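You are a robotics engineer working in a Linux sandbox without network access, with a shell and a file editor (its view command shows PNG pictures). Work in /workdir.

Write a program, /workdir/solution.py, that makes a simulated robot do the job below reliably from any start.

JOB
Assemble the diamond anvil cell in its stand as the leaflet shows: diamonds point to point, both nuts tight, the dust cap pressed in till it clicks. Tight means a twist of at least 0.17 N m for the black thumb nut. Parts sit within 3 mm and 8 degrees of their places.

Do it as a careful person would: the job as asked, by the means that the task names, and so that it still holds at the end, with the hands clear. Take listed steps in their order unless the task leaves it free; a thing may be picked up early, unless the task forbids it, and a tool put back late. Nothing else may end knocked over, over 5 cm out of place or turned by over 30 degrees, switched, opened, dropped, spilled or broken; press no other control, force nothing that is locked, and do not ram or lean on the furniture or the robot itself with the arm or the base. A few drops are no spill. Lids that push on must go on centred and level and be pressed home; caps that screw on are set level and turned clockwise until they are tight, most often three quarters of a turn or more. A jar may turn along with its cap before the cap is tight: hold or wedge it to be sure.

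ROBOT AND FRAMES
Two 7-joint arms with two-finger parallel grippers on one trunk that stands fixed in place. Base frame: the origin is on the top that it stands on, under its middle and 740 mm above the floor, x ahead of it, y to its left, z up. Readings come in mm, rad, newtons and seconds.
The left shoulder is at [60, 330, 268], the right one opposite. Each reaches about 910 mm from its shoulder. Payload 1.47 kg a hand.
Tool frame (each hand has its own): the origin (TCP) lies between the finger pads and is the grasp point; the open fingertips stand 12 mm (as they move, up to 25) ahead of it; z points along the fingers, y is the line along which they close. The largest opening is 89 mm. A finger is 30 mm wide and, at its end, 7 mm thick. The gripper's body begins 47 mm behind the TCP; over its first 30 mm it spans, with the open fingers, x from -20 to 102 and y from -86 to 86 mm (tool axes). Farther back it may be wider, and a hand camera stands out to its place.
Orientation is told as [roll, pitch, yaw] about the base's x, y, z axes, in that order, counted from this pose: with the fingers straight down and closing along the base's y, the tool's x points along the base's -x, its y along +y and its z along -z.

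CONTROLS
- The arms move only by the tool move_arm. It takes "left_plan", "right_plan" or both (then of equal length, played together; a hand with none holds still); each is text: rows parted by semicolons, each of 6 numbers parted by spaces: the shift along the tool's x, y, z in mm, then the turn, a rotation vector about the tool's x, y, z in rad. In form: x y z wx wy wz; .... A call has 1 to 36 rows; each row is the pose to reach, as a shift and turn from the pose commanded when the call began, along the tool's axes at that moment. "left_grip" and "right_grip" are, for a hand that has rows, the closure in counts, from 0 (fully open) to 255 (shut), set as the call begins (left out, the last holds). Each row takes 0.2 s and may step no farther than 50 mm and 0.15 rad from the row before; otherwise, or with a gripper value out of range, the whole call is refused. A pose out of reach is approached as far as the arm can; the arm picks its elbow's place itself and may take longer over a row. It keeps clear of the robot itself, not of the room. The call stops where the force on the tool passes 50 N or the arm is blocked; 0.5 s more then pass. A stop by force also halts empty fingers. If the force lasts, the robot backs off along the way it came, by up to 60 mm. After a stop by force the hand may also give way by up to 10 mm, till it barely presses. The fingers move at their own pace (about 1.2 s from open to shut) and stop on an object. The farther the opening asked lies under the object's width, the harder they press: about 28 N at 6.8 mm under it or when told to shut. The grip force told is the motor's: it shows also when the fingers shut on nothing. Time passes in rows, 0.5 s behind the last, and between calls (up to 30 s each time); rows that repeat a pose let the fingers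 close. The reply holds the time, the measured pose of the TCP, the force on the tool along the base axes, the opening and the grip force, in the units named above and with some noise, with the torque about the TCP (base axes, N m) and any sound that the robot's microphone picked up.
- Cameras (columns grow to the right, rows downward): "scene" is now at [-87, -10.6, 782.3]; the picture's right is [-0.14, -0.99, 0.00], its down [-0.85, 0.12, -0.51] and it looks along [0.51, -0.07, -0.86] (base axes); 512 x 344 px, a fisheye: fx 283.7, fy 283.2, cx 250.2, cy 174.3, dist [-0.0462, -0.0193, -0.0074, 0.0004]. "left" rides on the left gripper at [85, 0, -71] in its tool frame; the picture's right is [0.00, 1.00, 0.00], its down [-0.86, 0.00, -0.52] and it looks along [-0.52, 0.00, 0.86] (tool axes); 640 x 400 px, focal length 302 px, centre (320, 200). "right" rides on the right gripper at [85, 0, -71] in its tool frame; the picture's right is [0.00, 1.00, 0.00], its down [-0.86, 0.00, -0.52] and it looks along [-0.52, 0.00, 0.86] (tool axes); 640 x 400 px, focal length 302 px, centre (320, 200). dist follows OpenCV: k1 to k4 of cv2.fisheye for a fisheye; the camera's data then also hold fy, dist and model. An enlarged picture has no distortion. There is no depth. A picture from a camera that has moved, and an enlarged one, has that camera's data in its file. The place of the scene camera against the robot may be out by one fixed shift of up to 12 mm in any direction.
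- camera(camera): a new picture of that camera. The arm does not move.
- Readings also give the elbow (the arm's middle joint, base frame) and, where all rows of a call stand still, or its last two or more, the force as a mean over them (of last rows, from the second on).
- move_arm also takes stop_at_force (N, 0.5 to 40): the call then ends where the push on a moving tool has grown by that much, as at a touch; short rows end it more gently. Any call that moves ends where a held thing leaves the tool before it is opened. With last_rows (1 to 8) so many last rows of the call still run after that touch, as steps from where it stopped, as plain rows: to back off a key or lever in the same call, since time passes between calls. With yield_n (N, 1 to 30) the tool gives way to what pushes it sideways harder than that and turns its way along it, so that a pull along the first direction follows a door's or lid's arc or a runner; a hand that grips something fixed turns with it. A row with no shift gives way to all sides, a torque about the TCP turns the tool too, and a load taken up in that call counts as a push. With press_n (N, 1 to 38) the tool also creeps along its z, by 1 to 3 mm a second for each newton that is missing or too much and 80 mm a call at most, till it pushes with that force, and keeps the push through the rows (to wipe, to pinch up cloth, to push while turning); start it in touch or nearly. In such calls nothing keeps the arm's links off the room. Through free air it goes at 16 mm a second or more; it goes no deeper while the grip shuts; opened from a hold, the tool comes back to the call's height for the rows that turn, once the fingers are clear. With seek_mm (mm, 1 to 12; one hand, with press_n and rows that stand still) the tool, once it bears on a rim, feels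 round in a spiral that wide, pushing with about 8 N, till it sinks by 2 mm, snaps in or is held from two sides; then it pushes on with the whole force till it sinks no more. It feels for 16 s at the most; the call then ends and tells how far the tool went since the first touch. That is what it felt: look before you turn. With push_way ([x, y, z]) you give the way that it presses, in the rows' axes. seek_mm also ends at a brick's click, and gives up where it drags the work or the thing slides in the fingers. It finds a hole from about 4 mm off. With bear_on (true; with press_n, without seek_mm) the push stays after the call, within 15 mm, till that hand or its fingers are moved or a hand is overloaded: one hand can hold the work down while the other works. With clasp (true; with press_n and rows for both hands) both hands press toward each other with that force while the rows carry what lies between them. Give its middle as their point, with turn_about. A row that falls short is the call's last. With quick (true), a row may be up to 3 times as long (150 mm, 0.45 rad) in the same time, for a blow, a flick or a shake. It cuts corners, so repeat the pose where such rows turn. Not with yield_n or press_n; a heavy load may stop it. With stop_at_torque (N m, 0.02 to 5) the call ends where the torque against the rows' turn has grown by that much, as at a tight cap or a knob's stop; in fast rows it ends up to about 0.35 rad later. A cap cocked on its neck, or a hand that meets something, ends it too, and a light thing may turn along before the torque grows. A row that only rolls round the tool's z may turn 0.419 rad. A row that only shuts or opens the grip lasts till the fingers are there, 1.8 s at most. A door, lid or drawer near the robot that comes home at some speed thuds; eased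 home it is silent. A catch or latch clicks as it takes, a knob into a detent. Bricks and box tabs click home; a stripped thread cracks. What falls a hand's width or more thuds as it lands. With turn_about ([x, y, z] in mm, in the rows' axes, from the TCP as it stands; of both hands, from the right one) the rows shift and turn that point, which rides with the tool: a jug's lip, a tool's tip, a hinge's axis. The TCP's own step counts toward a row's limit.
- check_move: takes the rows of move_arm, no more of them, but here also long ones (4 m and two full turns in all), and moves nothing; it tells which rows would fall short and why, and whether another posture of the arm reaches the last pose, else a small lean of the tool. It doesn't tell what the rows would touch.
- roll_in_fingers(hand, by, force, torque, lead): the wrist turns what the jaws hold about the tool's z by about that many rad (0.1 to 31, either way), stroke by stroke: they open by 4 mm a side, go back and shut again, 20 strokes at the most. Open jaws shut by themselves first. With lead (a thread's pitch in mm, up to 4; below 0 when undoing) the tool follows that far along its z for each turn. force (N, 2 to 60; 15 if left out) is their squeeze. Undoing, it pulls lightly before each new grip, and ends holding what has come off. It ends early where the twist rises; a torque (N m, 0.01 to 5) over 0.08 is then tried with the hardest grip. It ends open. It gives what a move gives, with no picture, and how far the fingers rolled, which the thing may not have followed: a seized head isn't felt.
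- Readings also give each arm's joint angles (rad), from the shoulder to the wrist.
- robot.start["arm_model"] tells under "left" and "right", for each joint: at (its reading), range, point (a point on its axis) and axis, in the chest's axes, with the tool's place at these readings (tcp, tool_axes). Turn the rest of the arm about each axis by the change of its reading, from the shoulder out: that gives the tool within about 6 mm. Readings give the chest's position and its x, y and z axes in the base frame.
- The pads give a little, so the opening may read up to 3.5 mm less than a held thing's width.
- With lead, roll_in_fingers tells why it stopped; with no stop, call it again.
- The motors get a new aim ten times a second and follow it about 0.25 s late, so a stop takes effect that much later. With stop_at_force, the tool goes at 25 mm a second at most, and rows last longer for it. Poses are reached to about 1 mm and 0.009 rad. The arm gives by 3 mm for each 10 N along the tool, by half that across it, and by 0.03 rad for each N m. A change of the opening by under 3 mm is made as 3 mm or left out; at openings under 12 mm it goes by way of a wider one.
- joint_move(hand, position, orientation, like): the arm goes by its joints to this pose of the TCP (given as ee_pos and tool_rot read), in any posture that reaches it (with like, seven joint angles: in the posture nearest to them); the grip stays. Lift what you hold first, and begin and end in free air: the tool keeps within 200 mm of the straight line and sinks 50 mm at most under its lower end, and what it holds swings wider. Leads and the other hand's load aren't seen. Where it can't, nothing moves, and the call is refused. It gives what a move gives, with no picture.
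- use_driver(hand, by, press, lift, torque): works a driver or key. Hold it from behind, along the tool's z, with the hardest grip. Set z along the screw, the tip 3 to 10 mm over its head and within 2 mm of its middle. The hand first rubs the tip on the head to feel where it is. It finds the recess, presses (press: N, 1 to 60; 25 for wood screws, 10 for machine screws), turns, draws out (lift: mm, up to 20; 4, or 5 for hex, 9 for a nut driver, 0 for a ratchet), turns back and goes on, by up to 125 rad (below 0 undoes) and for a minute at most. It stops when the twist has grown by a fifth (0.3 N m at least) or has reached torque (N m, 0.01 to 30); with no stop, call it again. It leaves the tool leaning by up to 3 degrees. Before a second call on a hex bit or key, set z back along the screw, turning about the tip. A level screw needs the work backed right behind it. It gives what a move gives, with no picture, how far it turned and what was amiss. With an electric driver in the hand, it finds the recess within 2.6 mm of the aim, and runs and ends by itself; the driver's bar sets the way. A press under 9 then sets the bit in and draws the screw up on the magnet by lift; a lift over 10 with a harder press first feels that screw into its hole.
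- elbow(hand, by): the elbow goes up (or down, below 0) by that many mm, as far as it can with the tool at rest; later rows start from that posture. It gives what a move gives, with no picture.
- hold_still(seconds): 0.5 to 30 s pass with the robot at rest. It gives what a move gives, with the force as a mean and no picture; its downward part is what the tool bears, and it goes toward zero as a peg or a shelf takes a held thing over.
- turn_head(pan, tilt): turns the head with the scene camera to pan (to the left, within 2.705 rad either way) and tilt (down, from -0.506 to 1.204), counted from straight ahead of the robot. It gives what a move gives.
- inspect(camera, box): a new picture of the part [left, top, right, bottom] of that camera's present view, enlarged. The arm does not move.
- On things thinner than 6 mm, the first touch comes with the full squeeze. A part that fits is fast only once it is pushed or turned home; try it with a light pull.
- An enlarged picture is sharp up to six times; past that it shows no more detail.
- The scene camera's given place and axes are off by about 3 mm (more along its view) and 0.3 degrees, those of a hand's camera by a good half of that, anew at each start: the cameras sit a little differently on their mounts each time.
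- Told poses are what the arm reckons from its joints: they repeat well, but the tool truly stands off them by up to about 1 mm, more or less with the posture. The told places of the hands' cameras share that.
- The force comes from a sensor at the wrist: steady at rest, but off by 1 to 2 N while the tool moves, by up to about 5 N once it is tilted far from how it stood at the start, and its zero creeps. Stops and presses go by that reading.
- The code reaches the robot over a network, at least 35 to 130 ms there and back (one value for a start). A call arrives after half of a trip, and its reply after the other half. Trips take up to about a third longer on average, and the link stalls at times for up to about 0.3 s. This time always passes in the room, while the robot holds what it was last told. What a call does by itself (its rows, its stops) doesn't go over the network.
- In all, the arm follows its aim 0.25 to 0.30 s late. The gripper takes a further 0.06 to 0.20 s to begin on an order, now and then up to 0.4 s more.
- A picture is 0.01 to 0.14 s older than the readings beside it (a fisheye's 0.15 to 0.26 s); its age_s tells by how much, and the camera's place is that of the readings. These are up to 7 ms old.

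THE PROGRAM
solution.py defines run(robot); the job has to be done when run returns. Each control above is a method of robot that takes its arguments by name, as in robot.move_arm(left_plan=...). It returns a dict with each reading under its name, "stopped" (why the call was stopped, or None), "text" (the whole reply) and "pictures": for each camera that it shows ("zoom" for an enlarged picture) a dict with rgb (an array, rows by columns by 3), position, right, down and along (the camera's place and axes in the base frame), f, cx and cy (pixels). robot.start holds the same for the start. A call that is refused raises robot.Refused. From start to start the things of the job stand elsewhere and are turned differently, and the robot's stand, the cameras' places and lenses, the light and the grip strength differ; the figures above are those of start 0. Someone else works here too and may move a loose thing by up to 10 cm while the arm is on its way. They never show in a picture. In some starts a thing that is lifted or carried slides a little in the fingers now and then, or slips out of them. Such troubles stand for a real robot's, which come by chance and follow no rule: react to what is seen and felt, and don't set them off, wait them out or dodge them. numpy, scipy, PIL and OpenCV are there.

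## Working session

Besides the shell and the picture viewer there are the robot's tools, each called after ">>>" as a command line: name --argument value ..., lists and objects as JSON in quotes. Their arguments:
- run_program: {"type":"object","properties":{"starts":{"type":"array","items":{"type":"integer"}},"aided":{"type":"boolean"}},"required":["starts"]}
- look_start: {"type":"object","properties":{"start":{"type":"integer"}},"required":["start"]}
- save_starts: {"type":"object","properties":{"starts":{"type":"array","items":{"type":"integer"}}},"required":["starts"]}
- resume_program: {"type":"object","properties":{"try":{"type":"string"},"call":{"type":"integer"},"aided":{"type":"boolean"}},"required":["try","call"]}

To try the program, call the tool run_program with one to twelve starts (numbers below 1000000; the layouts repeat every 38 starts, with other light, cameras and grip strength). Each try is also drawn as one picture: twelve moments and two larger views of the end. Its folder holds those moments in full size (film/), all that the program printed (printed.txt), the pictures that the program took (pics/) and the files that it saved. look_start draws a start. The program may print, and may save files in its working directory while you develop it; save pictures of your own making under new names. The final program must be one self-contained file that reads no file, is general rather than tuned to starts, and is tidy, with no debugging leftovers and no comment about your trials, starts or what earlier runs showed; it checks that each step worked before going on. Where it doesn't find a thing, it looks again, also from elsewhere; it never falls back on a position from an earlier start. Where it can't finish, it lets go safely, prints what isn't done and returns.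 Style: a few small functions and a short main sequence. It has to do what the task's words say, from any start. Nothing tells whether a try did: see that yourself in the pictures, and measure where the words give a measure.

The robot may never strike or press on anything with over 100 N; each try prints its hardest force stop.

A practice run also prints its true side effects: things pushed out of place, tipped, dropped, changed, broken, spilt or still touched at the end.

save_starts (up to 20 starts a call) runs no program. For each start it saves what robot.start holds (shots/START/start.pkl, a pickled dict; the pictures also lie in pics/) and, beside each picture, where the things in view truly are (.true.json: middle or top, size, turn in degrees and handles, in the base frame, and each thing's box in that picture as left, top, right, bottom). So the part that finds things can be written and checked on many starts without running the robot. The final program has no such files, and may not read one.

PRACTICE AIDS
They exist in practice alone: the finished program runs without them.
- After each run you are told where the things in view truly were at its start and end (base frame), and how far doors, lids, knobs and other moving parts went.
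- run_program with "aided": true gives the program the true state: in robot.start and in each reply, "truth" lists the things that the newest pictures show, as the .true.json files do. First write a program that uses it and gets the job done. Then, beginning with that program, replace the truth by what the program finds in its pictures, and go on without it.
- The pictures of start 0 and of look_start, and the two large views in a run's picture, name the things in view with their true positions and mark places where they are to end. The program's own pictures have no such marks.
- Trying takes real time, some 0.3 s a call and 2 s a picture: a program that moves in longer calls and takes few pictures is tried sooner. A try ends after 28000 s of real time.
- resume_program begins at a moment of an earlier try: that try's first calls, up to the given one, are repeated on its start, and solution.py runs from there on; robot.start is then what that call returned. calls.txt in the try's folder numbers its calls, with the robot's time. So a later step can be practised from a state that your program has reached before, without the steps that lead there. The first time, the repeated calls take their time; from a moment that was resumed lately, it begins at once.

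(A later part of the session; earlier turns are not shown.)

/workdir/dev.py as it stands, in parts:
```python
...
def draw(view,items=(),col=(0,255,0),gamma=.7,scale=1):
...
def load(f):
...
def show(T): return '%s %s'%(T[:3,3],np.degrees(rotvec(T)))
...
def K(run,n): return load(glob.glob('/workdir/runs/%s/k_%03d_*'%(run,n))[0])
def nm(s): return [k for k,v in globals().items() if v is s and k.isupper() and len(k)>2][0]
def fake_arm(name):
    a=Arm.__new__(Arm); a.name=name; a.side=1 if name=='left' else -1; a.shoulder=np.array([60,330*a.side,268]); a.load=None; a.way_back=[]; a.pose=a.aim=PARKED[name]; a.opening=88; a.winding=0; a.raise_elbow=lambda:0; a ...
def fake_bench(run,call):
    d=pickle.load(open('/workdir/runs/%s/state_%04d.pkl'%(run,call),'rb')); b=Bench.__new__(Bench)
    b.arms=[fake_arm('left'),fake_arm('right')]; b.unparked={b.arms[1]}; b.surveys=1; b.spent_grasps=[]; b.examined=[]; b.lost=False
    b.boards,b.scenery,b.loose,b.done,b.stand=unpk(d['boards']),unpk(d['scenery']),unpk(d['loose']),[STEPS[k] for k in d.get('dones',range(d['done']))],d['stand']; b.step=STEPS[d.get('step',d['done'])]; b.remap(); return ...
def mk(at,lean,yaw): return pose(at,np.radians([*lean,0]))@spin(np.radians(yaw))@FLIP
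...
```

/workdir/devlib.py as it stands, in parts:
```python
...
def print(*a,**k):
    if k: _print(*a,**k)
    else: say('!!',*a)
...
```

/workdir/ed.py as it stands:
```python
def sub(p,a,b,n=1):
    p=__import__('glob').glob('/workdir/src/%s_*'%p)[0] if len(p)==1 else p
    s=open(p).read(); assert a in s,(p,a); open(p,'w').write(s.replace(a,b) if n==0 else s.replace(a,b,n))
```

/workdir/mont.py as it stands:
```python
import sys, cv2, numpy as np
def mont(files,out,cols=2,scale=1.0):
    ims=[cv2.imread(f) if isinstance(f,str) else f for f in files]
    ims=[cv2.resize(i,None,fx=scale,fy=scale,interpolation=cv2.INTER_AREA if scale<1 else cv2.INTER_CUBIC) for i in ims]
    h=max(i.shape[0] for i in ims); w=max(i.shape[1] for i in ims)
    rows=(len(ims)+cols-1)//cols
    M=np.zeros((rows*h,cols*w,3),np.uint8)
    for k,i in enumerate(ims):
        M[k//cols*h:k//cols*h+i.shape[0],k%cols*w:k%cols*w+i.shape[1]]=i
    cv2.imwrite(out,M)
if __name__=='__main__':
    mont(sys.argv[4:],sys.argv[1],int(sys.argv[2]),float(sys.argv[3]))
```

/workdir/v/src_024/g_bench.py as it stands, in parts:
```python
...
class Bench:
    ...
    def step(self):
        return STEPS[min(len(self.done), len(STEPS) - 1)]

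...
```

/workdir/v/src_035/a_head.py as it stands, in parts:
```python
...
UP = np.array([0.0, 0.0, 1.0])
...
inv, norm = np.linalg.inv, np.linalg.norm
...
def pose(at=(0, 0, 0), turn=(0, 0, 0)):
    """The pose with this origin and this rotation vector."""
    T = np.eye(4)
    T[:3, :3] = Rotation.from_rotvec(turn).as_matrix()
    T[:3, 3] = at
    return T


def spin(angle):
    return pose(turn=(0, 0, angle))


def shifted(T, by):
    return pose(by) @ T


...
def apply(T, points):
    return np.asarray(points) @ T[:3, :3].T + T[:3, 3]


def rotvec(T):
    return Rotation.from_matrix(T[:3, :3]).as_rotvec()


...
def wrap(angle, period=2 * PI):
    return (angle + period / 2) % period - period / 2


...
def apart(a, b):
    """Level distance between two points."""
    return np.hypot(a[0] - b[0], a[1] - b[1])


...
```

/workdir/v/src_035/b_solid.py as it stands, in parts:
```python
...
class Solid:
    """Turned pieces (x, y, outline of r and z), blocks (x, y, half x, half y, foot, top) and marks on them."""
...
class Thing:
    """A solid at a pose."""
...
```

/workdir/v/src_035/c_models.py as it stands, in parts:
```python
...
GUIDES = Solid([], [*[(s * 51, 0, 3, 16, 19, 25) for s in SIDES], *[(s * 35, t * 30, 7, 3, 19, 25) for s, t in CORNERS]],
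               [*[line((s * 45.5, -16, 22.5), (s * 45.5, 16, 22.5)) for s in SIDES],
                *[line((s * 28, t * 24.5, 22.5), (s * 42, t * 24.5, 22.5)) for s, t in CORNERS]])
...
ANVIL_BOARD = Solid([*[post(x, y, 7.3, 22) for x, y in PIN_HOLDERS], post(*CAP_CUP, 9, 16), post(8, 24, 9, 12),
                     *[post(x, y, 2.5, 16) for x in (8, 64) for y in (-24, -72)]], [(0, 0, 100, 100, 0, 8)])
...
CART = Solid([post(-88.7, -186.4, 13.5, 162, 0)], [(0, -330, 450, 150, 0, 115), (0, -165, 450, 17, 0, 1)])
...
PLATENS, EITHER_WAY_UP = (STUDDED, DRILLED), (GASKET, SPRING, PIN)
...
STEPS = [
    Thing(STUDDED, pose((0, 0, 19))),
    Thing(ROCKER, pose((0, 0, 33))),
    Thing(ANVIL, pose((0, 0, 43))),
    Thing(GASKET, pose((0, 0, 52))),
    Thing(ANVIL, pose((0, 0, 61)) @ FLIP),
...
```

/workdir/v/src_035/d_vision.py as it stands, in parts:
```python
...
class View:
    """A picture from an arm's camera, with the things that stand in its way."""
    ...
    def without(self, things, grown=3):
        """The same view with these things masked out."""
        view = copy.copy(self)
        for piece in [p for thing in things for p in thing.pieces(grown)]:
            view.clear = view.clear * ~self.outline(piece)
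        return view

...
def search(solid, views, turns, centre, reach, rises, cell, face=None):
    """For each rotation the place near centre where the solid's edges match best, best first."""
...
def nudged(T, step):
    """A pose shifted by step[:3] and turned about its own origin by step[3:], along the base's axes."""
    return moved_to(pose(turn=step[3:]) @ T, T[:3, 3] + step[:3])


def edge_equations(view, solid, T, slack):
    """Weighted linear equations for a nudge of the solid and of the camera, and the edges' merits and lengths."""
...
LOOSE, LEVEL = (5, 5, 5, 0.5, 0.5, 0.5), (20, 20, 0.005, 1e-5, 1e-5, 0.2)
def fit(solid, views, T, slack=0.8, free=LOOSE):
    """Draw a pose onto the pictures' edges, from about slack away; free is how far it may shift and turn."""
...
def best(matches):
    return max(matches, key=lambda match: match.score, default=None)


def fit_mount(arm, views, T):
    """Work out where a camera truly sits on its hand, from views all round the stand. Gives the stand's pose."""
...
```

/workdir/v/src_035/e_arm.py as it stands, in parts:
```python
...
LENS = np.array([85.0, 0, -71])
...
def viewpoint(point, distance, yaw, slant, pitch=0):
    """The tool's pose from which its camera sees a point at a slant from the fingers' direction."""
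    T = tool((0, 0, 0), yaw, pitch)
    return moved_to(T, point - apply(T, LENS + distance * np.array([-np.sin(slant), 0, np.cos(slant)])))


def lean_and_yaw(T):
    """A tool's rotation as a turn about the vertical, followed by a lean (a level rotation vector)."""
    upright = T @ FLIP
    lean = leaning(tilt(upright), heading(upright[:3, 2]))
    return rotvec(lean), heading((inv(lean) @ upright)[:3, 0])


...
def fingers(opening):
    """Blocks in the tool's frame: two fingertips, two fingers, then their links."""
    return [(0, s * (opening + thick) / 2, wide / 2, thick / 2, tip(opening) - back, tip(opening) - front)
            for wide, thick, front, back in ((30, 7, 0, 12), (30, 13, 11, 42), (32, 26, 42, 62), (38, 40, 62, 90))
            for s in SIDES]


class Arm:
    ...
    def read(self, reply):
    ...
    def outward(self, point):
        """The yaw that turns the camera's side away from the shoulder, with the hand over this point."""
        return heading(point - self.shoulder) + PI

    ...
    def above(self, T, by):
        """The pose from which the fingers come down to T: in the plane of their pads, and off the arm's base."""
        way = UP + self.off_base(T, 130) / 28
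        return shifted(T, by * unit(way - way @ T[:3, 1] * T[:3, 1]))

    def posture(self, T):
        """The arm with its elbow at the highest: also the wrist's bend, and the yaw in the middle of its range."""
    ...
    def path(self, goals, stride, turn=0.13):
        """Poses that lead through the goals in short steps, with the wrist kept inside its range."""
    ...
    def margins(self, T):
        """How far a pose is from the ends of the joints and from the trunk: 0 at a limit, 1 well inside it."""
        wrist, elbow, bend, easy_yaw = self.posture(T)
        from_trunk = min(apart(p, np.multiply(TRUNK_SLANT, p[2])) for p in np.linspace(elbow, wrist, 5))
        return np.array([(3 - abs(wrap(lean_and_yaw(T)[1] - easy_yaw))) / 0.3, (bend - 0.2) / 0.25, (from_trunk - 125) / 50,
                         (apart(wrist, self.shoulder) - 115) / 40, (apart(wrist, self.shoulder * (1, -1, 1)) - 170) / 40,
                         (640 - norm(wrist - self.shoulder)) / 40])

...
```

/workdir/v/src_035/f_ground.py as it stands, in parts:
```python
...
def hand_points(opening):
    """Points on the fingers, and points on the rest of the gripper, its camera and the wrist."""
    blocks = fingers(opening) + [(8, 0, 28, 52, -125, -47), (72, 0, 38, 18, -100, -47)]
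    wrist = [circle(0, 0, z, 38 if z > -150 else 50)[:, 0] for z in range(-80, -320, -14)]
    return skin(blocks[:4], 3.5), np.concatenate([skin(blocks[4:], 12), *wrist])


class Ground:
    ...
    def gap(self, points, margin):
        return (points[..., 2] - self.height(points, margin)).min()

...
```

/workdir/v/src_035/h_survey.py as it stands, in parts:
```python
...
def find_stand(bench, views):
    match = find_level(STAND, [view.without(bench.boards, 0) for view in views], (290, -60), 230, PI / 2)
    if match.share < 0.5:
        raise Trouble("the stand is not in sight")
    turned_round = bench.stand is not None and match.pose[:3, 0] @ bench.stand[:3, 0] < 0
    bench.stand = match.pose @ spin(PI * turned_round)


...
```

```bash
cd /workdir && export OMP_NUM_THREADS=1 OPENBLAS_NUM_THREADS=1 && grep -n '#608' runs/035_start21/log.txt; sed -n 604,611p runs/035_start21/calls.txt; python3 - <<'E'
from dev import *
b=fake_bench('035_start21',599)
ims=[]
for v in K('035_start21',69)['views'][3:]+K('035_start21',1)['views'][4:5]:
    ims.append(draw(v,[(t.solid,t.pose) for t in b.scenery+b.boards if t.solid in (CART,ANVIL_BOARD)],gamma=.8))
mont(ims,'v/a.png',2,1)
T=mk((157.1,-416.4,37),(-9.8,28.4),-161)
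print(apply(b.boards[0].pose,(-88.7,-186.4,0)), show(b.boards[0].pose))
for z in 0,30,60,90,120:
    tips,rest=(apply(shifted(T,z*UP),p) for p in hand_points(24))
    print(z,[round(b.ground.gap(rest,m)) for m in (0,5,14)])
for v in K('035_start21',68)['views']: print(v.told[:3,3], v.told[:3,2])
E
```

```text
231:      #608 move_arm {} [157.0, -416.9, 126.0] F [-0.7, 0.3, 0.0] w 23.6 {'stopped': 'stopped in row 11 (right hand): the force on the tool passed its limit at 54 N (the readings are from after the stop); the commanded pose is now the measured one'}
604 1357.6 s move_arm
605 1357.7 s inspect
606 1360.1 s move_arm
607 1362.4 s check_move
608 1365.1 s move_arm
609 1368.2 s move_arm
610 1370.6 s move_arm
611 1370.7 s camera
[ 194.25 -480.09   -0.01] [ 297.19 -301.16   -0.01] [ 0.   -0.   -4.46]
0 [15, 12, -98]
30 [45, 42, -68]
60 [75, 72, -38]
90 [105, 102, -8]
120 [135, 132, 22]
[ 265.8 -491.   206. ] [-0.62  0.41 -0.66]
[ 287.1 -324.7  184.2] [-0.71 -0.5  -0.5 ]
```

View /workdir/v/a.png

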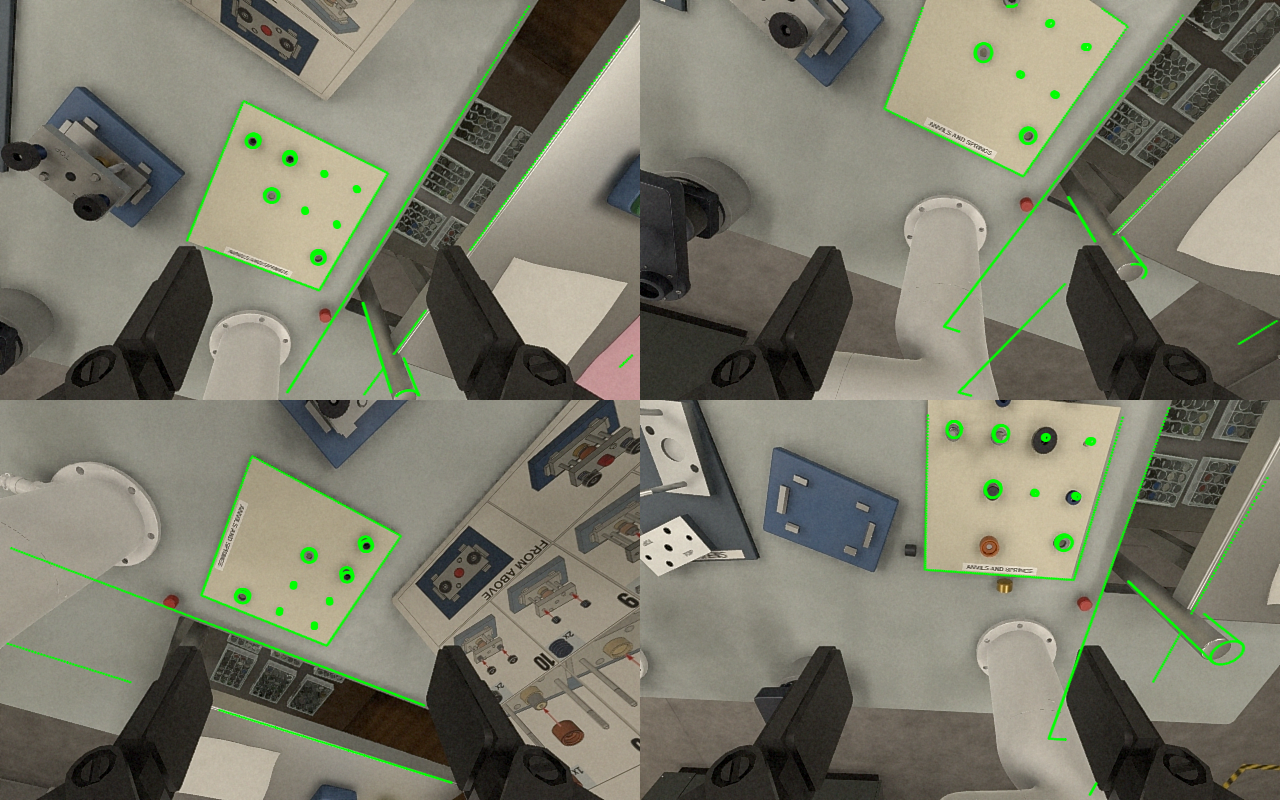

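```bash
cd /workdir && export OMP_NUM_THREADS=1 OPENBLAS_NUM_THREADS=1 && ls runs/035_start22 | grep stand | tr '\n' ' ' | sed 's/_stand.pkl//g; s/k_//g'; ls runs/035_start22/pics | head -12 | tr '\n' ' '; cat > t38.py <<'E'
from dev import *
def dones(run,d):
    return STEPS[:d['done']]
ims=[]
for a in sys.argv[2:]:
    s,n=a.split(':'); d=K(sys.argv[1]+'_start'+s,int(n))
    mark = ([Thing(GUIDES, pose())] + [step for step in STEPS[:d['done']] if step.solid in PLATENS])[-1]
    guess=d['stand']@mark.pose
    m = best(fit(mark.solid, d['views'], guess, slack, (5, 5, 0.02, 1e-5, 1e-5, 0.1)) for slack in (1, 3))
    t=[t['centre'] for t in d['truth'] if 'loading stand' in t['name']]
    print(a,nm(mark.solid),'%.0f %.2f'%(m.score,m.share),show(m.pose),t)
    ims.append(draw(d['views'][0],[(mark.solid,m.pose)],gamma=1)[:,80:560])
mont(ims,'v/a.png',3,1)
E
python3 t38.py 035 $(ls runs/035_start22 | grep stand | sed -n '1p;3p;10p;16p;30p;45p' | sed 's/k_0*/22:/; s/_.*//')
```

```text
021 025 029 031 034 038 042 046 051 056 061 066 073 075 080 083 088 091 094 097 100 103 107 111 113 117 120 123 127 131 134 138 142 145 150 154 158 162 164 170 172 174 176 178 180 182 184 186 188 190 192 194 195 197 199 201 203 205 207 210 212 216 218 220 222 000_left.json 000_left.png 000_right.json 000_right.png 000_scene.json 000_scene.png 006_left.json 006_left.png 008_left.json 008_left.png 011_left.json 011_left.png 22:21 GUIDES 175 0.87 [317.96 -39.09  -0.01] [ 0.   -0.   13.56] [[317.0, -41.0, 13.0]]
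22:29 STUDDED 145 0.67 [315.1  -40.22  19.03] [ 0.   -0.   13.84] [[317.0, -41.0, 13.0]]
22:56 STUDDED 22 0.40 [316.74 -40.15  19.01] [ 0.   -0.   14.13] [[317.0, -41.0, 13.0]]
22:83 STUDDED 3 0.36 [316.99 -41.61  19.08] [ 0.   -0.   13.84] [[317.0, -41.0, 13.0]]
22:131 STUDDED 167 0.57 [317.9  -40.29  19.09] [-0.   -0.   13.84] [[317.0, -41.0, 13.0]]
22:180 DRILLED 65 0.50 [316.6  -39.99  65.01] [-0.   -0.   12.68] [[317.0, -41.0, 13.0]]
```

View /workdir/v/a.png

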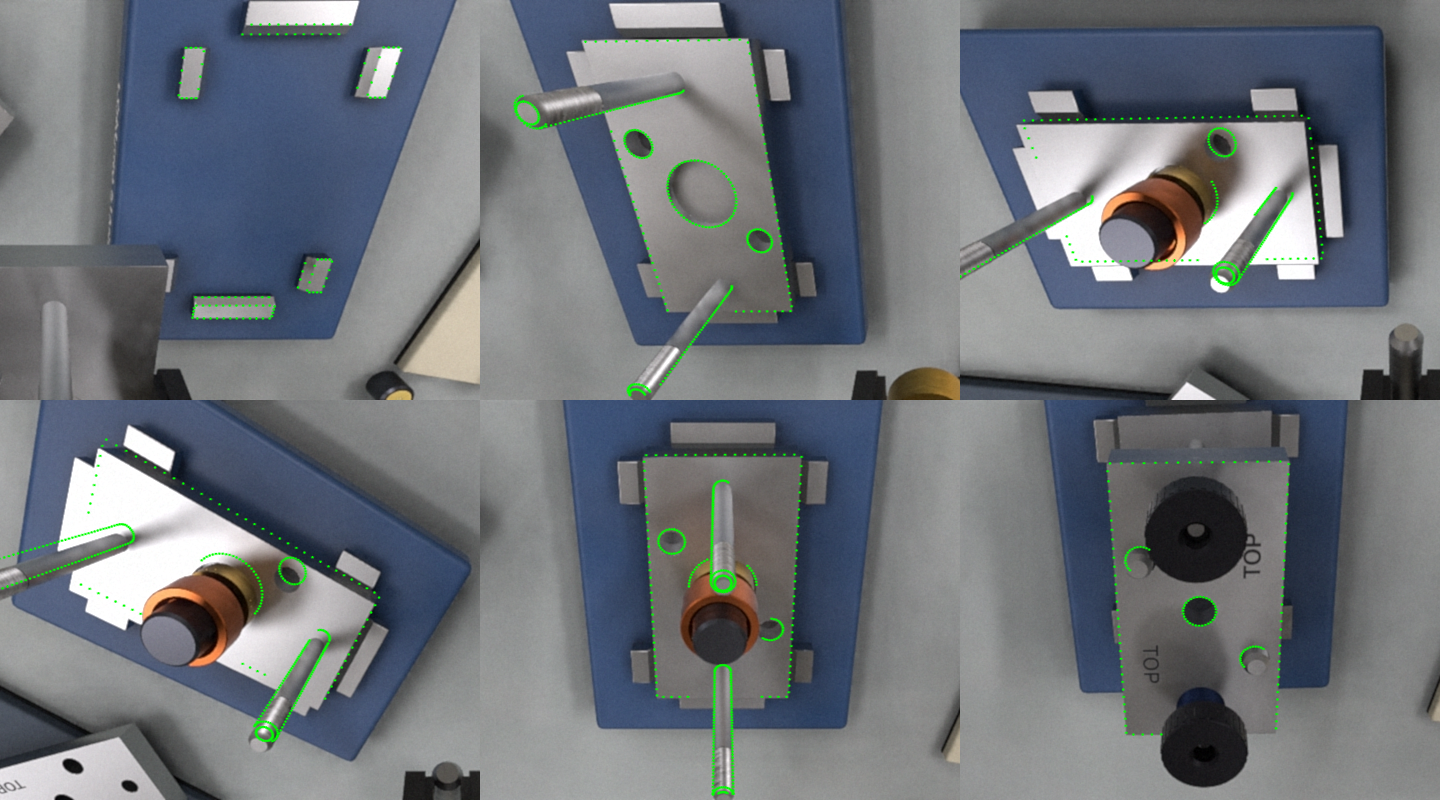

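```bash
cd /workdir && export OMP_NUM_THREADS=1 OPENBLAS_NUM_THREADS=1 && ls runs/035_start22/pics | grep png | head -50 | tr '\n' ' '; cat runs/035_start22/pics/$(ls runs/035_start22/pics | grep 'zoom.*json' | head -1); echo; for d in runs/03[0245]_* runs/02[58]_*; do echo -n "$(basename $d):$(ls $d/pics 2>/dev/null | wc -l) "; done
```

```text
000_left.png 000_right.png 000_scene.png 006_left.png 008_left.png 011_left.png 015_right.png 017_right.png 020_right.png 024_zoom.png 027_zoom.png 031_zoom.png 034_zoom.png 038_zoom.png 041_zoom.png 045_zoom.png 049_left.png 051_left.png 055_left.png 059_right.png 061_right.png 064_right.png 068_zoom.png 072_zoom.png 076_zoom.png 079_zoom.png 083_zoom.png 086_zoom.png 089_zoom.png 095_zoom.png 098_zoom.png 1000_right.png 1002_right.png 1005_right.png 1008_zoom.png 1011_zoom.png 1014_zoom.png 1017_zoom.png 101_zoom.png 1020_left.png 1022_left.png 1024_left.png 1027_right.png 1029_right.png 1031_right.png 1034_zoom.png 1037_zoom.png 1040_zoom.png 1043_zoom.png 1046_zoom.png {"position": [304.0, -105.6, 225.9], "right": [-0.9829, 0.1839, 0.0006], "down": [0.1577, 0.8407, 0.5181], "along": [0.0947, 0.5094, -0.8553], "f": 659.6, "cx": 323.3, "cy": 367.2, "age_s": 0.026}
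030_start14:526 030_start16:846 030_start2:478 030_start3:570 030_start5:386 030_start7:530 030_start8:450 030_start9:426 032_start10:294 032_start12:270 032_start13:902 032_start14:270 032_start15:266 032_start16:266 032_start17:358 032_start3:290 032_start4:322 032_start6:270 032_start7:266 032_start9:290 034_start0:694 034_start1:470 034_start11:502 034_start18:738 034_start19:702 034_start2:434 034_start5:478 034_start8:502 035_start20:274 035_start21:306 035_start22:1164 035_start23:278 035_start24:352 035_start25:274 035_start26:354 035_start27:374 035_start38:342 035_start51:266 035_start56:306 035_start57:270 025_start0:326 025_start1:302 025_start11:274 025_start17:278 025_start2:426 025_start4:570 025_start5:426 025_start8:302 028_start16:726 028_start2:1046 028_start5:1262 028_start6:856 028_start7:950 028_start8:442 
```

```bash
cd /workdir && export OMP_NUM_THREADS=1 OPENBLAS_NUM_THREADS=1 && cat > t39.py <<'E'
from dev import *
import json,re,os
L=pose(LENS); L[:3,:3]=Rotation.from_matrix(np.transpose([[0,1,0],[-.8553,0,-.5181],[-.5181,0,.8553]])).as_matrix()
out=[]; seen=set()
for d in sorted(glob.glob('runs/03[245]_*'),reverse=True):
    s=d.split('start')[1]
    Z=sorted(glob.glob(d+'/pics/*.png'),key=lambda f:int(os.path.basename(f).split('_')[0]))
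    groups=[[]]
    for f in Z:
        if 'zoom' in f: groups[-1].append(f)
        elif groups[-1]: groups.append([])
    k=load(sorted(glob.glob(d+'/k_*over*'))[0]); t=[t for t in k['truth'] if 'loading stand' in t['name']][0]
    b=NS(boards=[],stand=None); find_stand(b,k['views'])
    g=groups[0] if len(groups[0])>=14 else groups[1]
    for name,fs in [('right',g[:7]),('left',g[7:14])]+([('right',groups[0][:7])] if g is not groups[0] else []):
        out.append(dict(run=d[5:],arm=name,guess=b.stand,truth=t,pics=[dict(json.load(open(f[:-3]+'json')),png=open(f,'rb').read()) for f in fs]))
pickle.dump((L,out),open('calset.pkl','wb')); print(len(out))
E
python3 t39.py; cat > cal.py <<'E'
from dev import *
L,CAL=pickle.load(open('calset.pkl','rb'))
def calviews(c):
    arm=NS(mount=pose()); vs=[]
    for p in c['pics']:
        v=View(dict(p,rgb=cv2.imdecode(np.frombuffer(p['png'],'u1'),1)[:,:,::-1]),arm)
        vs.append(v.without([Thing(Solid(blocks=fingers(88.7)[:6]), v.told@inv(L))], 0))
    return arm,vs
def shares(vs,T): return np.array([m@l/l.sum() for _,m,l in (edge_equations(v,GUIDES,T,0.12) for v in vs)])
def rep(c,arm,vs,T): return '%s %s m %s %s guess %s err %s sh %.2f min %.2f'%(c['run'][:4]+c['run'][9:],c['arm'][0],np.round(arm.mount[:3,3],1),np.round(rotvec(arm.mount)*1e3),np.round((c['guess']-T)[:2,3],1),np.round(T[:2,3]-c['truth']['centre'][:2],1),shares(vs,T).mean(),shares(vs,T).min())
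E
cat > t40.py <<'E'
from cal import *
from multiprocessing import Pool
def one(c):
    arm,vs=calviews(c)
    try: T=fit_mount(arm,vs,c['guess'])
    except Trouble: return 0,c['run']+' '+c['arm']+' TROUBLE'
    return shares(vs,T).min(),rep(c,arm,vs,T)
with Pool(2) as p: R=p.map(one,CAL)
for r in sorted(R)[:12]: print(r[1])
print(np.percentile([r[0] for r in R],[10,25,50,75]))
E
time python3 t40.py
```

```text
66
032_start3 left TROUBLE
035_start20 left TROUBLE
035_start22 left TROUBLE
035_start22 right TROUBLE
035_start22 right TROUBLE
032_14 r m [ 1.2 -1.7 -0.2] [-1. -4.  6.] guess [-0.6  0.8] err [ 0.8 -0.4] sh 0.74 min 0.38
032_15 l m [-3.1 -0.7  0.3] [ 4.  4. -6.] guess [-1.7  0.3] err [-0.7  0.2] sh 0.84 min 0.41
032_4 r m [1.2 0.7 0.4] [ 5. -2. -4.] guess [-0.2 -2.6] err [-0.4 -0.4] sh 0.77 min 0.42
032_16 r m [-0.6 -0.  -2. ] [-1.  0.  6.] guess [-0.2 -1.2] err [0.1 0.6] sh 0.80 min 0.46
035_25 r m [ 0.5 -0.3 -1.1] [ 2. -2.  7.] guess [-1.6  0.6] err [-1. -1.] sh 0.83 min 0.48
034_5 r m [ 0.2 -1.  -0.4] [ 0.  3. -0.] guess [-0.7  0.4] err [-1.   0.6] sh 0.79 min 0.57
032_15 r m [ 1.8 -0.2 -4.8] [-0. -0.  5.] guess [-2.2 -0.3] err [-0.2  0.8] sh 0.77 min 0.58
[0.42 0.66 0.78 0.84]
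real	0m7.244s
user	0m12.787s
sys	0m0.241s
```

```bash
cd /workdir && export OMP_NUM_THREADS=1 OPENBLAS_NUM_THREADS=1 && python3 - <<'E'
from ed import sub
sub('d','''def fit_mount(arm, views, T):
    """Work out where a camera truly sits on its hand, from views all round the stand. Gives the stand's pose."""
    arm.mount = pose()
    moved, stiff = np.zeros(12), np.diag(1 / np.square([*LEVEL, 3, 3, 3, 0.005, 0.005, 0.005]))
    for slack in [*np.geomspace(3, 0.15, 14), 0.12, 0.12]:
        rows, merit, lengths = map(np.concatenate, zip(*[edge_equations(v, GUIDES, T, slack) for v in views]))
        step = np.linalg.solve(rows[:, :12].T @ rows[:, :12] + stiff, rows[:, :12].T @ rows[:, 12] - stiff @ moved)
        T, moved = nudged(T, step[:6]), moved + step
        arm.mount = pose(moved[6:9], moved[9:])
''','''def settle(solid, views, T):
    """The best match of a thing that stands level, a few mm from a pose."""
    found = search(solid, views, [T @ spin(a) for a in np.linspace(-0.06, 0.06, 9)], T[:3, 3], 10, [0], 0.7)
    return best(fit(solid, views, T, 0.7, LEVEL) for T in found[:3])


def fit_mount(arm, views, T):
    """Work out where a camera truly sits on its hand, from views all round the stand. Gives the stand's pose."""
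    def equations(view, seen, slack):
        rows, merit, lengths = edge_equations(view, GUIDES, seen, slack)
        rows[:, 12] += rows[:, :6] @ np.r_[(seen - T)[:3, 3], rotvec(seen @ inv(T))]
        return rows, merit @ lengths / max(lengths.sum(), 1)

    arm.mount = pose()
    moved, stiff = np.zeros(12), np.diag(1 / np.square([*LEVEL, 3, 3, 3, 0.005, 0.005, 0.005]))
    sightings = [settle(GUIDES, [view], T).pose for view in views]
    for slack in [*np.geomspace(0.8, 0.15, 12), 0.12, 0.12]:
        rows, shares = zip(*[equations(view, seen, slack) for view, seen in zip(views, sightings)])
        rows = np.concatenate(rows)
        step = np.linalg.solve(rows[:, :12].T @ rows[:, :12] + stiff, rows[:, :12].T @ rows[:, 12] - stiff @ moved)
        T, moved = nudged(T, step[:6]), moved + step
        arm.mount, sightings = pose(moved[6:9], moved[9:]), [T] * len(views)
''')
sub('d','''    if merit @ lengths < 0.6 * lengths.sum():''','''    if np.mean(shares) < 0.6:''')
E
time python3 t40.py
```

```text
032_14 r m [ 1.2 -1.7 -0.2] [-1. -4.  6.] guess [-0.6  0.8] err [ 0.8 -0.4] sh 0.74 min 0.38
032_4 r m [1.2 0.7 0.4] [ 5. -2. -4.] guess [-0.2 -2.7] err [-0.4 -0.4] sh 0.77 min 0.40
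032_15 l m [-3.1 -0.7  0.3] [ 4.  4. -6.] guess [-1.7  0.3] err [-0.7  0.2] sh 0.84 min 0.41
032_16 r m [-0.5  0.  -2. ] [-0.  0.  6.] guess [-0.2 -1.2] err [0.2 0.6] sh 0.80 min 0.44
035_25 r m [ 0.5 -0.3 -1.1] [ 2. -2.  7.] guess [-1.6  0.6] err [-1. -1.] sh 0.83 min 0.48
035_21 r m [ 0.4  1.2 -5.8] [2. 1. 1.] guess [ 0.4 -1.8] err [-0.3  0.6] sh 0.72 min 0.54
032_15 r m [ 1.8 -0.2 -4.8] [-1. -0.  5.] guess [-2.2 -0.3] err [-0.2  0.8] sh 0.77 min 0.58
032_4 l m [-2.5  0.2  1.9] [-0.  1. -2.] guess [-0.3 -2.8] err [-0.3 -0.2] sh 0.83 min 0.59
035_51 r m [ 0.4 -0.1 -0.7] [-0. -1.  1.] guess [-0.6 -1.2] err [ 0.1 -0.8] sh 0.77 min 0.59
034_5 r m [ 0.2 -1.1 -0.4] [-1.  3. -2.] guess [-0.6  0.3] err [-1.1  0.7] sh 0.80 min 0.61
032_13 r m [-0.6 -0.  -1.7] [-4.  1.  6.] guess [ 0.9 -1. ] err [ 0.3 -0.4] sh 0.90 min 0.63
035_20 l m [ 1.4 -2.5 -0.9] [ 4.  1. -1.] guess [ 1.  -0.8] err [0.5 0.1] sh 0.85 min 0.64
[0.58 0.71 0.78 0.85]
real	0m19.202s
user	0m34.026s
sys	0m0.676s
```

```bash
cd /workdir && export OMP_NUM_THREADS=1 OPENBLAS_NUM_THREADS=1 && cat > t41.py <<'E'
from cal import *
from multiprocessing import Pool
def one(c):
    arm,vs=calviews(c); T=fit_mount(arm,vs,c['guess'])
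    ms=[settle(GUIDES,[v],T) for v in vs]
    r=np.array([norm((m.pose-T)[:2,3]) for m in ms])
    return r.max(),np.sqrt((r**2).mean()),rep(c,arm,vs,T)+'\n    '+' '.join('%.1f/%.1f°/%.2f'%(x,np.degrees(rotvec(m.pose@inv(T))[2]),m.share) for x,m in zip(r,ms)),np.r_[arm.mount[:3,3],rotvec(arm.mount)*1e3],r
with Pool(2) as p: R=p.map(one,CAL)
for r in sorted(R,key=lambda r:-r[0])[:7]+[r for r in R if '035_22' in r[2]]: print(r[2])
print(np.percentile([r[1] for r in R],[10,25,50,75,90,100]),np.mean([r[3] for r in R],0),np.std([r[3] for r in R],0),np.mean([r[4] for r in R],0))
E
python3 t41.py
```

```text
032_14 r m [ 1.2 -1.7 -0.2] [-1. -4.  6.] guess [-0.6  0.8] err [ 0.8 -0.4] sh 0.74 min 0.38
    1.5/-0.0°/0.97 0.1/-0.0°/0.82 0.1/-0.0°/0.86 0.1/-0.0°/0.92 0.4/0.0°/0.91 0.4/-0.0°/0.93 0.1/0.0°/0.92
034_5 r m [ 0.2 -1.1 -0.4] [-1.  3. -2.] guess [-0.6  0.3] err [-1.1  0.7] sh 0.80 min 0.61
    0.8/-0.0°/0.95 0.1/-0.0°/0.96 0.5/-0.1°/0.91 0.1/0.0°/0.91 0.1/0.0°/0.93 0.2/0.0°/0.95 0.3/-0.1°/0.88
032_15 l m [-3.1 -0.7  0.3] [ 4.  4. -6.] guess [-1.7  0.3] err [-0.7  0.2] sh 0.84 min 0.41
    0.1/0.0°/0.98 0.8/-0.1°/0.85 0.2/-0.1°/0.96 0.1/-0.0°/0.96 0.1/-0.0°/0.94 0.0/0.0°/0.94 0.2/0.0°/0.95
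032_4 r m [1.2 0.7 0.4] [ 5. -2. -4.] guess [-0.2 -2.7] err [-0.4 -0.4] sh 0.77 min 0.40
    0.1/0.0°/0.95 0.7/0.0°/0.78 0.2/-0.0°/0.90 0.0/-0.0°/0.97 0.1/-0.0°/0.94 0.3/0.0°/0.94 0.5/0.0°/0.96
032_13 r m [-0.6 -0.  -1.7] [-4.  1.  6.] guess [ 0.9 -1. ] err [ 0.3 -0.4] sh 0.90 min 0.63
    0.7/0.0°/0.97 0.1/0.0°/0.94 0.0/0.0°/0.95 0.0/0.0°/0.97 0.0/0.0°/0.97 0.1/0.0°/0.93 0.1/-0.1°/0.98
035_25 r m [ 0.5 -0.3 -1.1] [ 2. -2.  7.] guess [-1.6  0.6] err [-1. -1.] sh 0.83 min 0.48
    0.2/0.0°/0.98 0.0/-0.0°/0.84 0.2/-0.0°/0.93 0.0/0.0°/0.97 0.1/0.0°/0.98 0.1/0.0°/0.92 0.7/0.0°/0.93
032_16 r m [-0.5  0.  -2. ] [-0.  0.  6.] guess [-0.2 -1.2] err [0.2 0.6] sh 0.80 min 0.44
    0.2/0.0°/0.94 0.1/0.0°/0.85 0.0/0.0°/0.84 0.2/0.0°/0.91 0.1/0.0°/0.94 0.6/-0.0°/0.86 0.2/-0.1°/0.94
035_22 r m [-1.2 -0.2 -5. ] [ 1. -2.  4.] guess [-2.8 -4.7] err [0.8 0.8] sh 0.87 min 0.80
    0.1/-0.0°/0.94 0.1/0.0°/0.89 0.2/0.0°/0.83 0.1/-0.0°/0.91 0.2/-0.0°/0.93 0.1/-0.0°/0.92 0.1/-0.0°/0.95
035_22 l m [-2. -2.  4.] [ 2.  1. -2.] guess [-2.3 -3.7] err [ 0.2 -0.2] sh 0.89 min 0.84
    0.1/-0.0°/0.93 0.1/-0.0°/0.94 0.2/0.0°/0.92 0.0/-0.0°/0.89 0.0/-0.0°/0.90 0.1/0.0°/0.88 0.0/-0.0°/0.91
035_22 r m [-1.8 -0.1 -5.1] [ 1. -0.  5.] guess [-2.9 -4.7] err [0.8 0.8] sh 0.88 min 0.73
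    0.1/0.0°/0.93 0.1/0.0°/0.89 0.2/0.0°/0.83 0.0/0.0°/0.92 0.1/0.0°/0.95 0.2/-0.0°/0.92 0.1/-0.0°/0.95
[0.1  0.12 0.15 0.18 0.28 0.63] [-0.46 -0.52 -0.65  0.19 -0.01  0.39] [1.22 0.92 2.52 2.13 1.99 2.78] [0.16 0.17 0.15 0.08 0.13 0.15 0.17]
```

```bash
cd /workdir && sed -i 's/T\[:3, 3\], 10, \[0\], 0.7)/T[:3, 3], 14, [0], 0.7)/' src/d_vision.py; grep -n 'stand k\|== step\|seek' runs/035_start51/log.txt | grep -v '== step' | cut -d: -f2 | tr '\n' ' '; echo; W=260 ./ev 035_start51 'step tighten' 14; echo; W=190 ./ev 035_start38 'step 0' 26; echo;  W=190 ./lg 035_start22 'step 0' | head -9
```

```text
  stand k17 [ 0.2  0.3 -0. ] -0.04       #163 move_arm {'press_n'   stand k21 [-1.   1.6 -0. ] -3.20   stand k25 [0.3 0.2 0. ] 0.06   stand k29 [-0.1 -0.2 -0. ] -0.04   stand k33 [ 0.  -0.2  0. ] 0.05   stand k37 [ 0.1  0.3 -0. ] -0.11   stand k41 [-0.2  0.1 -0. ] -0.02   stand k45 [-0.1 -0.1  0. ] 0.21   stand k49 [ 0.6 -0.2 -0. ] -0.33   stand k53 [ 0.1  0.3 -0. ] 0.22   stand k57 [-0.1 -0.2  0. ] 0.07   stand k61 [-0.1 -0.8  0. ] 0.67   stand k63 [-0.   1.1  0. ] -1.38   stand k64 [-0.4 -0.  -0. ] 0.63   stand k67 [ 0.4 -0.2 -0. ] -0.32   stand k69 [ 0.   0.2 -0. ] 0.07 
== step tighten NUT call 498
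 stand k63 [-0. 1.1 0. ] -1.38
 take_hold right cost 2.5 [ 270.1 -126.4 116.8] lean [0. 0.] yaw -132 hold phi 0 at [ 0. 0. 22.9] w25 direct True 1s
 #508 {'sf': 5} [269.8, -126.3, 117.2]  w 30.4 
 #510 roll_in_fingers {'hand': 'right', 'by': 15.707963267948966, 'lead': 1, 'torque': 0.25} [270.0, -126.4, 116.9]  w 37.6 {'the twist at the wrist rose to the torque asked for', 'fingers rolled': 0.297, 'strokes': 2}
== step tighten NUT call 512
 stand k64 [-0.4 -0. -0. ] 0.63
 take_hold right cost 2.5 [258.5 -59.4 116.8] lean [0. 0.] yaw -132 hold phi 0 at [ 0. 0. 22.9] w25 direct True 1s
 #522 {'sf': 5} [258.3, -59.7, 117.4]  w 30.8 
 #524 roll_in_fingers {'hand': 'right', 'by': 15.707963267948966, 'lead': 1, 'torque': 0.25} [258.6, -59.5, 117.4]  w 37.6 {'the twist at the wrist rose to the torque asked for', 'fingers rolled': 0.017, 'strokes': 2}
== step 12 CAP call 526
 ex k65 [ 169.5 -377. 17.7] -> CAP [ 169.1 -376.7 17.2] t0 h0 err [ 0.1 -0.7 0.2] true t0
 take_hold right cost 4.2 [ 172.6 -378.7 44.8] lean [15. 26.] yaw 150 hold phi 30 at [10.4 0. 25.9] w18 direct True 3s
 #536 {'sf': 5} [173.7, -379.0, 45.1]  w 23.6 

== step 0 STUDDED call 140
 ex k15 [244.8 227.1 0.1] -> STUDDED [244.7 227.2 0.1] t0 h2 err [-0.2 0.4 0.1] true t0
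 take_hold left cost 2.6 [278.8 228.8 72. ] lean [-0.3 0.1] yaw 92 hold phi 0 at [ 0. 34. 72.] w6 direct True 0s
 #151 {'sf': 5} [279.7, 228.8, 72.1]  w 11.8 
 insert left cost -0.2 [339.1 -60.4 90.7] lean [ 0. -0.1] yaw 69 0s
 insert left cost 6.1 [251.5 15.3 120. ] lean [0. 0.] yaw 69 0s
 in hand k16 [ 0. -0.9 0.1] [ 0.5 -0.4 -0. ] err [ 0.1 -0.9 0.4] true t1 STUDDED:201/0.86
 stand k17 [-0.1 -0.2 0. ] 0.04
 insert left cost -0.1 [339. -59.9 90.6] lean [-0.2 0.5] yaw 69 0s
 #161 {'sf': 4} [339.3, -60.2, 96.9]  w 5.5 {'touch'}
 #162 {'press_n': 8, 'seek_mm': 3} [339.2, -59.5, 96.1]  w 5.5 {'went': [-0.3, 1.0, -0.8]}
 #163 {'sf': 4} [339.2, -59.3, 96.1]  w 5.5 {'touch'}
 #164 {'press_n': 8, 'seek_mm': 3} [338.9, -59.4, 95.2]  w 5.5 {'went': [-0.4, -0.6, -0.9]}
 #165 {'sf': 4} [338.9, -59.2, 95.4]  w 5.5 {'touch'}
 #166 {'press_n': 8, 'seek_mm': 3} [338.9, -59.6, 94.5]  w 5.5 {'went': [-0.1, -0.2, -0.5]}
!! studded platen: it does not go into its seat
-- survey STUDDED call 166
 set_down left cost 0.1 [ 206. -113.4 72.3] lean [0. 0.] yaw 105 1s
 #170 {'sf': 4} [206.2, -113.7, 77.5]  w 5.5 
 #171 {'sf': 3} [206.8, -114.5, 75.9]  w 5.5 {'touch'}
look round k18
== step 0 STUDDED call 186
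 ex k19 [ 174.7 -123.6 4.2] -> STUDDED [ 173.6 -121.3 0.4] t0 h12 err [-0.5 -0.3 0.4] true t0
 take_hold right cost 0.8 [ 173.5 -121.3 28.7] lean [-0.1 -0.2] yaw -168 hold phi 0 at [ 0. 0. 28.3] w48 direct True 0s
 #197 {'sf': 5} [173.3, -121.7, 28.9]  w 54.0 
 insert right cost -0.1 [307. -48.1 47.6] lean [-0.3 -0. ] yaw 159 0s

== step 0 STUDDED call 176 t 309.1 real 581 cpu 84
 examine k16 [252.1 207.9 6.4] -> STUDDED [252. 208. 5.8] t12 h96 err [ 0.2 -0.4 0. ] true t12 | STUDDED:397/0.79 STUDDED:397/0.79 STUDDED:397/0.79
 take_hold left cost 2.8 [284.5 222.4 77. ] lean [-11.5 -1.1] yaw -90 hold phi 0 at [ 0. -34. 72.] w6 direct True 0s
 #187 {'sf': 5} [284.2, 222.1, 77.2] F [0.2, 0.4, -0.3] w 11.2 
 #189 {'sf': 40} [284.1, 222.2, 101.5] F [0.1, 0.2, -4.5] w 5.6 
 insert left cost -0.2 [284. -48.3 91.1] lean [-0.3 0.1] yaw 103 0s
 insert left cost 6.4 [381.8 13.4 120. ] lean [0. 0.] yaw 103 0s
 in hand k17 [0. 0. 0.] [-0. -0. 0.] err [0. 1.1 0.1] true t1 STUDDED:72/0.52x
!! studded platen: it has moved in the fingers
```

```bash
cd /workdir && for s in 26 27; do grep -B4 -A8 'did not close' runs/035_start$s/log.txt | grep -v "^look\|survey" | sed -E 's/\|.*//; s/ +/ /g; s/move_arm//; s/real.*//' | cut -c1-150; echo; done | grep -v "None $"; grep -B8 -A1 'no room' runs/035_start24/log.txt | cut -c1-200
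```

```text
== step 10 NUT call 525 t 865.0 
 examine k69 [ 347.8 -425.9 15.6] -> NUT [ 347.6 -425.7 15.6] t0 h-0 err [-0.4 0.3 -0.4] true t0 
 take_hold right cost -0.1 [ 347.6 -425.7 40. ] lean [0. 0.] yaw 166 hold phi 0 at [ 0. 0. 24.4] w25 direct True 1s
 #535  {'stop_at_force': 5} [347.6, -424.9, 40.7] F [0.1, -0.3, -0.5] w 30.7 {}
!! thumb nut: the fingers did not close on it
 examine k72 [ 384 -386 14] -> NUT [ 383.7 -383.4 15.7] t0 h0 err [-0.3 0.6 -0.3] true t0 
== step 10 NUT call 566 t 933.7 
 examine k73 [ 383.7 -383.4 15.7] -> NUT [ 384. -383.3 15.9] t1 h0 err [-0. 0.7 -0.1] true t0 
 take_hold right cost -0.3 [ 384. -383.3 40.3] lean [0. 0.] yaw 153 hold phi 0 at [ 0. 0. 24.4] w25 direct True 1s
 #576  {'stop_at_force': 5} [383.9, -383.3, 39.8] F [0.2, -0.2, -0.3] w 31.2 {}

== step 1 ROCKER call 172 t 313.1 
 examine k19 [ 224.9 -263. 11.7] -> ROCKER [ 224.5 -263.2 11.1] t47 h180 err [-0.5 -0.2 0.1] true t47 
 take_hold right cost 9.7 [ 217. -259.4 37. ] lean [-13. 11.8] yaw 9 hold phi 60 at [-12.9 0. 24. ] w22 direct False 4s
 #182  {'stop_at_force': 5} [218.0, -259.2, 37.1] F [0.0, -0.4, -0.5] w 27.8 {}
!! brass rocker: the fingers did not close on it
 examine k22 [ 148 -284 7] -> ROCKER [ 148. -283.5 6.5] t0 h-1 err [ 0. -0.5 0.5] true t0 
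== step 1 ROCKER call 212 t 386.4 
 examine k23 [ 148. -283.5 6.5] -> ROCKER [ 147.7 -283.7 6.4] t0 h-2 err [-0.3 -0.7 0.4] true t0 
 take_hold right cost 10.0 [ 149.4 -283. 34.6] lean [-11.4 27.7] yaw -158 hold phi 30 at [12.5 0. 25.4] w22 direct False 4s
 #222  {'stop_at_force': 5} [150.1, -283.3, 34.6] F [-0.3, 0.0, -0.3] w 27.8 {}
--
== step 11 NUT call 589 t 1135.2 
 examine k69 [ 293.3 -393.7 7.9] -> NUT [ 293.2 -393.8 7.9] t180 h-179 err [-0.8 0.2 -0.1] true t180 
 take_hold right cost 29.8 [ 297.3 -382.9 29.8] lean [-14. 5.3] yaw -111 hold phi 165 at [-5.6 0. 24.2] w25 direct False 1s
 #599  {'stop_at_force': 5} [297.0, -382.6, 30.3] F [0.4, -0.1, -0.9] w 31.1 {}
!! thumb nut: the fingers did not close on it
 examine k72 [ 294 -392 7] -> NUT [ 293.3 -395.2 7.9] t180 h180 err [-0.7 -0.2 -0.1] true t180 
== step 11 NUT call 628 t 1197.4 
 examine k73 [ 293.3 -395.2 7.9] -> NUT [ 293.3 -395.3 7.7] t180 h179 err [-0.7 -0.3 -0.3] true t180 
 take_hold right cost 32.4 [ 293.4 -383.3 27.3] lean [-0. -0.] yaw -90 hold phi 180 at [-12. 0. 19.6] w25 direct False 1s
 #638  {'stop_at_force': 5} [293.7, -383.6, 27.9] F [0.9, 0.4, 0.0] w 31.4 {'stopped': 'touch'}

mount right [ 0.7 -0.3  1.9] [-2.9 -0.9  0.7] [ 240.1 -168.6    0. ] t0 h-4
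    calibrate left cost -1.4 [ 257.9 -183.   154.6] lean [-0. -0.] yaw -39  0s
      no: left hand would fall short: row 6, 7, 8 (row 6: the arm would meet the other arm; short by 22.0 mm and 0.122 rad; no clear posture reaches t
    calibrate left cost -1.4 [ 215.7 -172.7  133. ] lean [ 0. -0.] yaw 10  0s
      no: left hand would fall short: row 2, 3, 4, 5, 6, 7, 8 (row 2: the arm would meet the other arm; short by 3.0 mm and 0.052 rad; another posture
      no: left hand would fall short: row 4, 5, 6, 7, 8, 9, 10, 11, 12, 13, 14 (row 4: the arm would meet the other arm; short by 3.0 mm and 0.122 rad
      no: left hand would fall short: row 3, 4, 5, 6, 7, 8, 9, 10 (row 3: the arm would meet the other arm; short by 6.0 mm and 0.157 rad; another pos
      no: left hand would fall short: row 3, 4, 5, 6, 7, 8, 9, 10, 11, 12 (row 3: the arm would meet the other arm; short by 4.0 mm and 0.14 rad; anot
!! studded platen: there is no room for the hand
-- survey STUDDED call 53 t 78.3 real 80 cpu 2
```

```bash
cd /workdir && export OMP_NUM_THREADS=1 OPENBLAS_NUM_THREADS=1 && sed -n '/look round k2/,/mount left/p' runs/035_start24/log.txt | grep -v 'right' | cut -c1-130; grep -h "other arm" runs/03[245]_*/log.txt | wc -l; grep -c "other arm" runs/03[245]_*/log.txt | grep -v ':0'; python3 - <<'E'
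from dev import *
a=fake_arm('left'); c=np.array([240,-168.6,25]); a.aim=a.pose=mk((215.7,-172.7,133),(0,0),10); a.winding=wrap(np.radians(10)-a.posture(a.aim).easy_yaw)
G=viewpoint(c,210,a.outward(c)-.9,.5)
for T in a.path([a.above(G,30),G],40): print(T[:3,3],'%.0f'%np.degrees(lean_and_yaw(T)[1]),apply(T,LENS),'%.0f'%apart(apply(T,LENS),(60,-330)),a.margins(T))
E
```

```text
look round k2
    calibrate left cost -1.4 [ 257.9 -183.2  154.6] lean [-0. -0.] yaw -39  0s
      no: left hand would fall short: row 6, 7, 8 (row 6: the arm would meet the other arm; short by 23.0 mm and 0.14 rad; no clea
    calibrate left cost -1.4 [ 215.7 -172.9  133. ] lean [0. 0.] yaw 10  0s
      no: left hand would fall short: row 3, 4, 5, 6, 7 (row 3: the arm would meet the other arm; short by 5.0 mm and 0.122 rad; a
    calibrate left cost -0.3 [ 245.4 -183.5  138.3] lean [0. 0.] yaw 110  0s
    calibrate left cost -1.5 [ 238.1 -163.3  264.1] lean [0. 0.] yaw 110  0s
    calibrate left cost -1.4 [ 218.3 -161.4  154.6] lean [0. 0.] yaw 161  0s
    calibrate left cost -1.5 [ 311.2 -127.5  226.8] lean [0. 0.] yaw -150  0s
    calibrate left cost -1.4 [ 243.1 -153.4  138.3] lean [0. 0.] yaw -101  0s
mount left [-1.3 -0.7 -3.1] [ 2.5  0.8 -0.5] [ 239.8 -168.6    0. ] t0 h-4
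20
runs/032_start13/log.txt:3
runs/032_start14/log.txt:1
runs/034_start2/log.txt:8
runs/034_start5/log.txt:1
runs/035_start24/log.txt:7
[ 217.99 -174.02  138.04] 17 [ 136.66 -198.73  209.04] 152 [4.73 2.84 2.13 8.43 2.39 4.32]
[ 220.29 -175.34  143.08] 24 [ 142.51 -209.63  214.08] 146 [5.12 2.9  2.16 8.48 2.38 4.24]
[ 222.58 -176.66  148.13] 31 [ 149.49 -220.05  219.13] 142 [5.51 2.97 2.19 8.53 2.38 4.16]
[ 224.88 -177.98  153.17] 38 [ 157.52 -229.83  224.17] 140 [5.9  3.03 2.22 8.58 2.38 4.08]
[ 227.17 -179.3   158.21] 44 [ 166.53 -238.86  229.21] 140 [6.3  3.09 2.25 8.63 2.38 4.  ]
[ 229.46 -180.62  163.25] 51 [ 176.42 -247.03  234.25] 143 [6.69 3.15 2.28 8.68 2.38 3.91]
[ 231.76 -181.94  168.29] 58 [ 187.07 -254.24  239.29] 148 [7.08 3.21 2.31 8.72 2.38 3.83]
[ 231.76 -181.94  138.29] 58 [ 187.07 -254.24  209.29] 148 [7.08 2.91 2.26 8.72 2.38 4.04]
```

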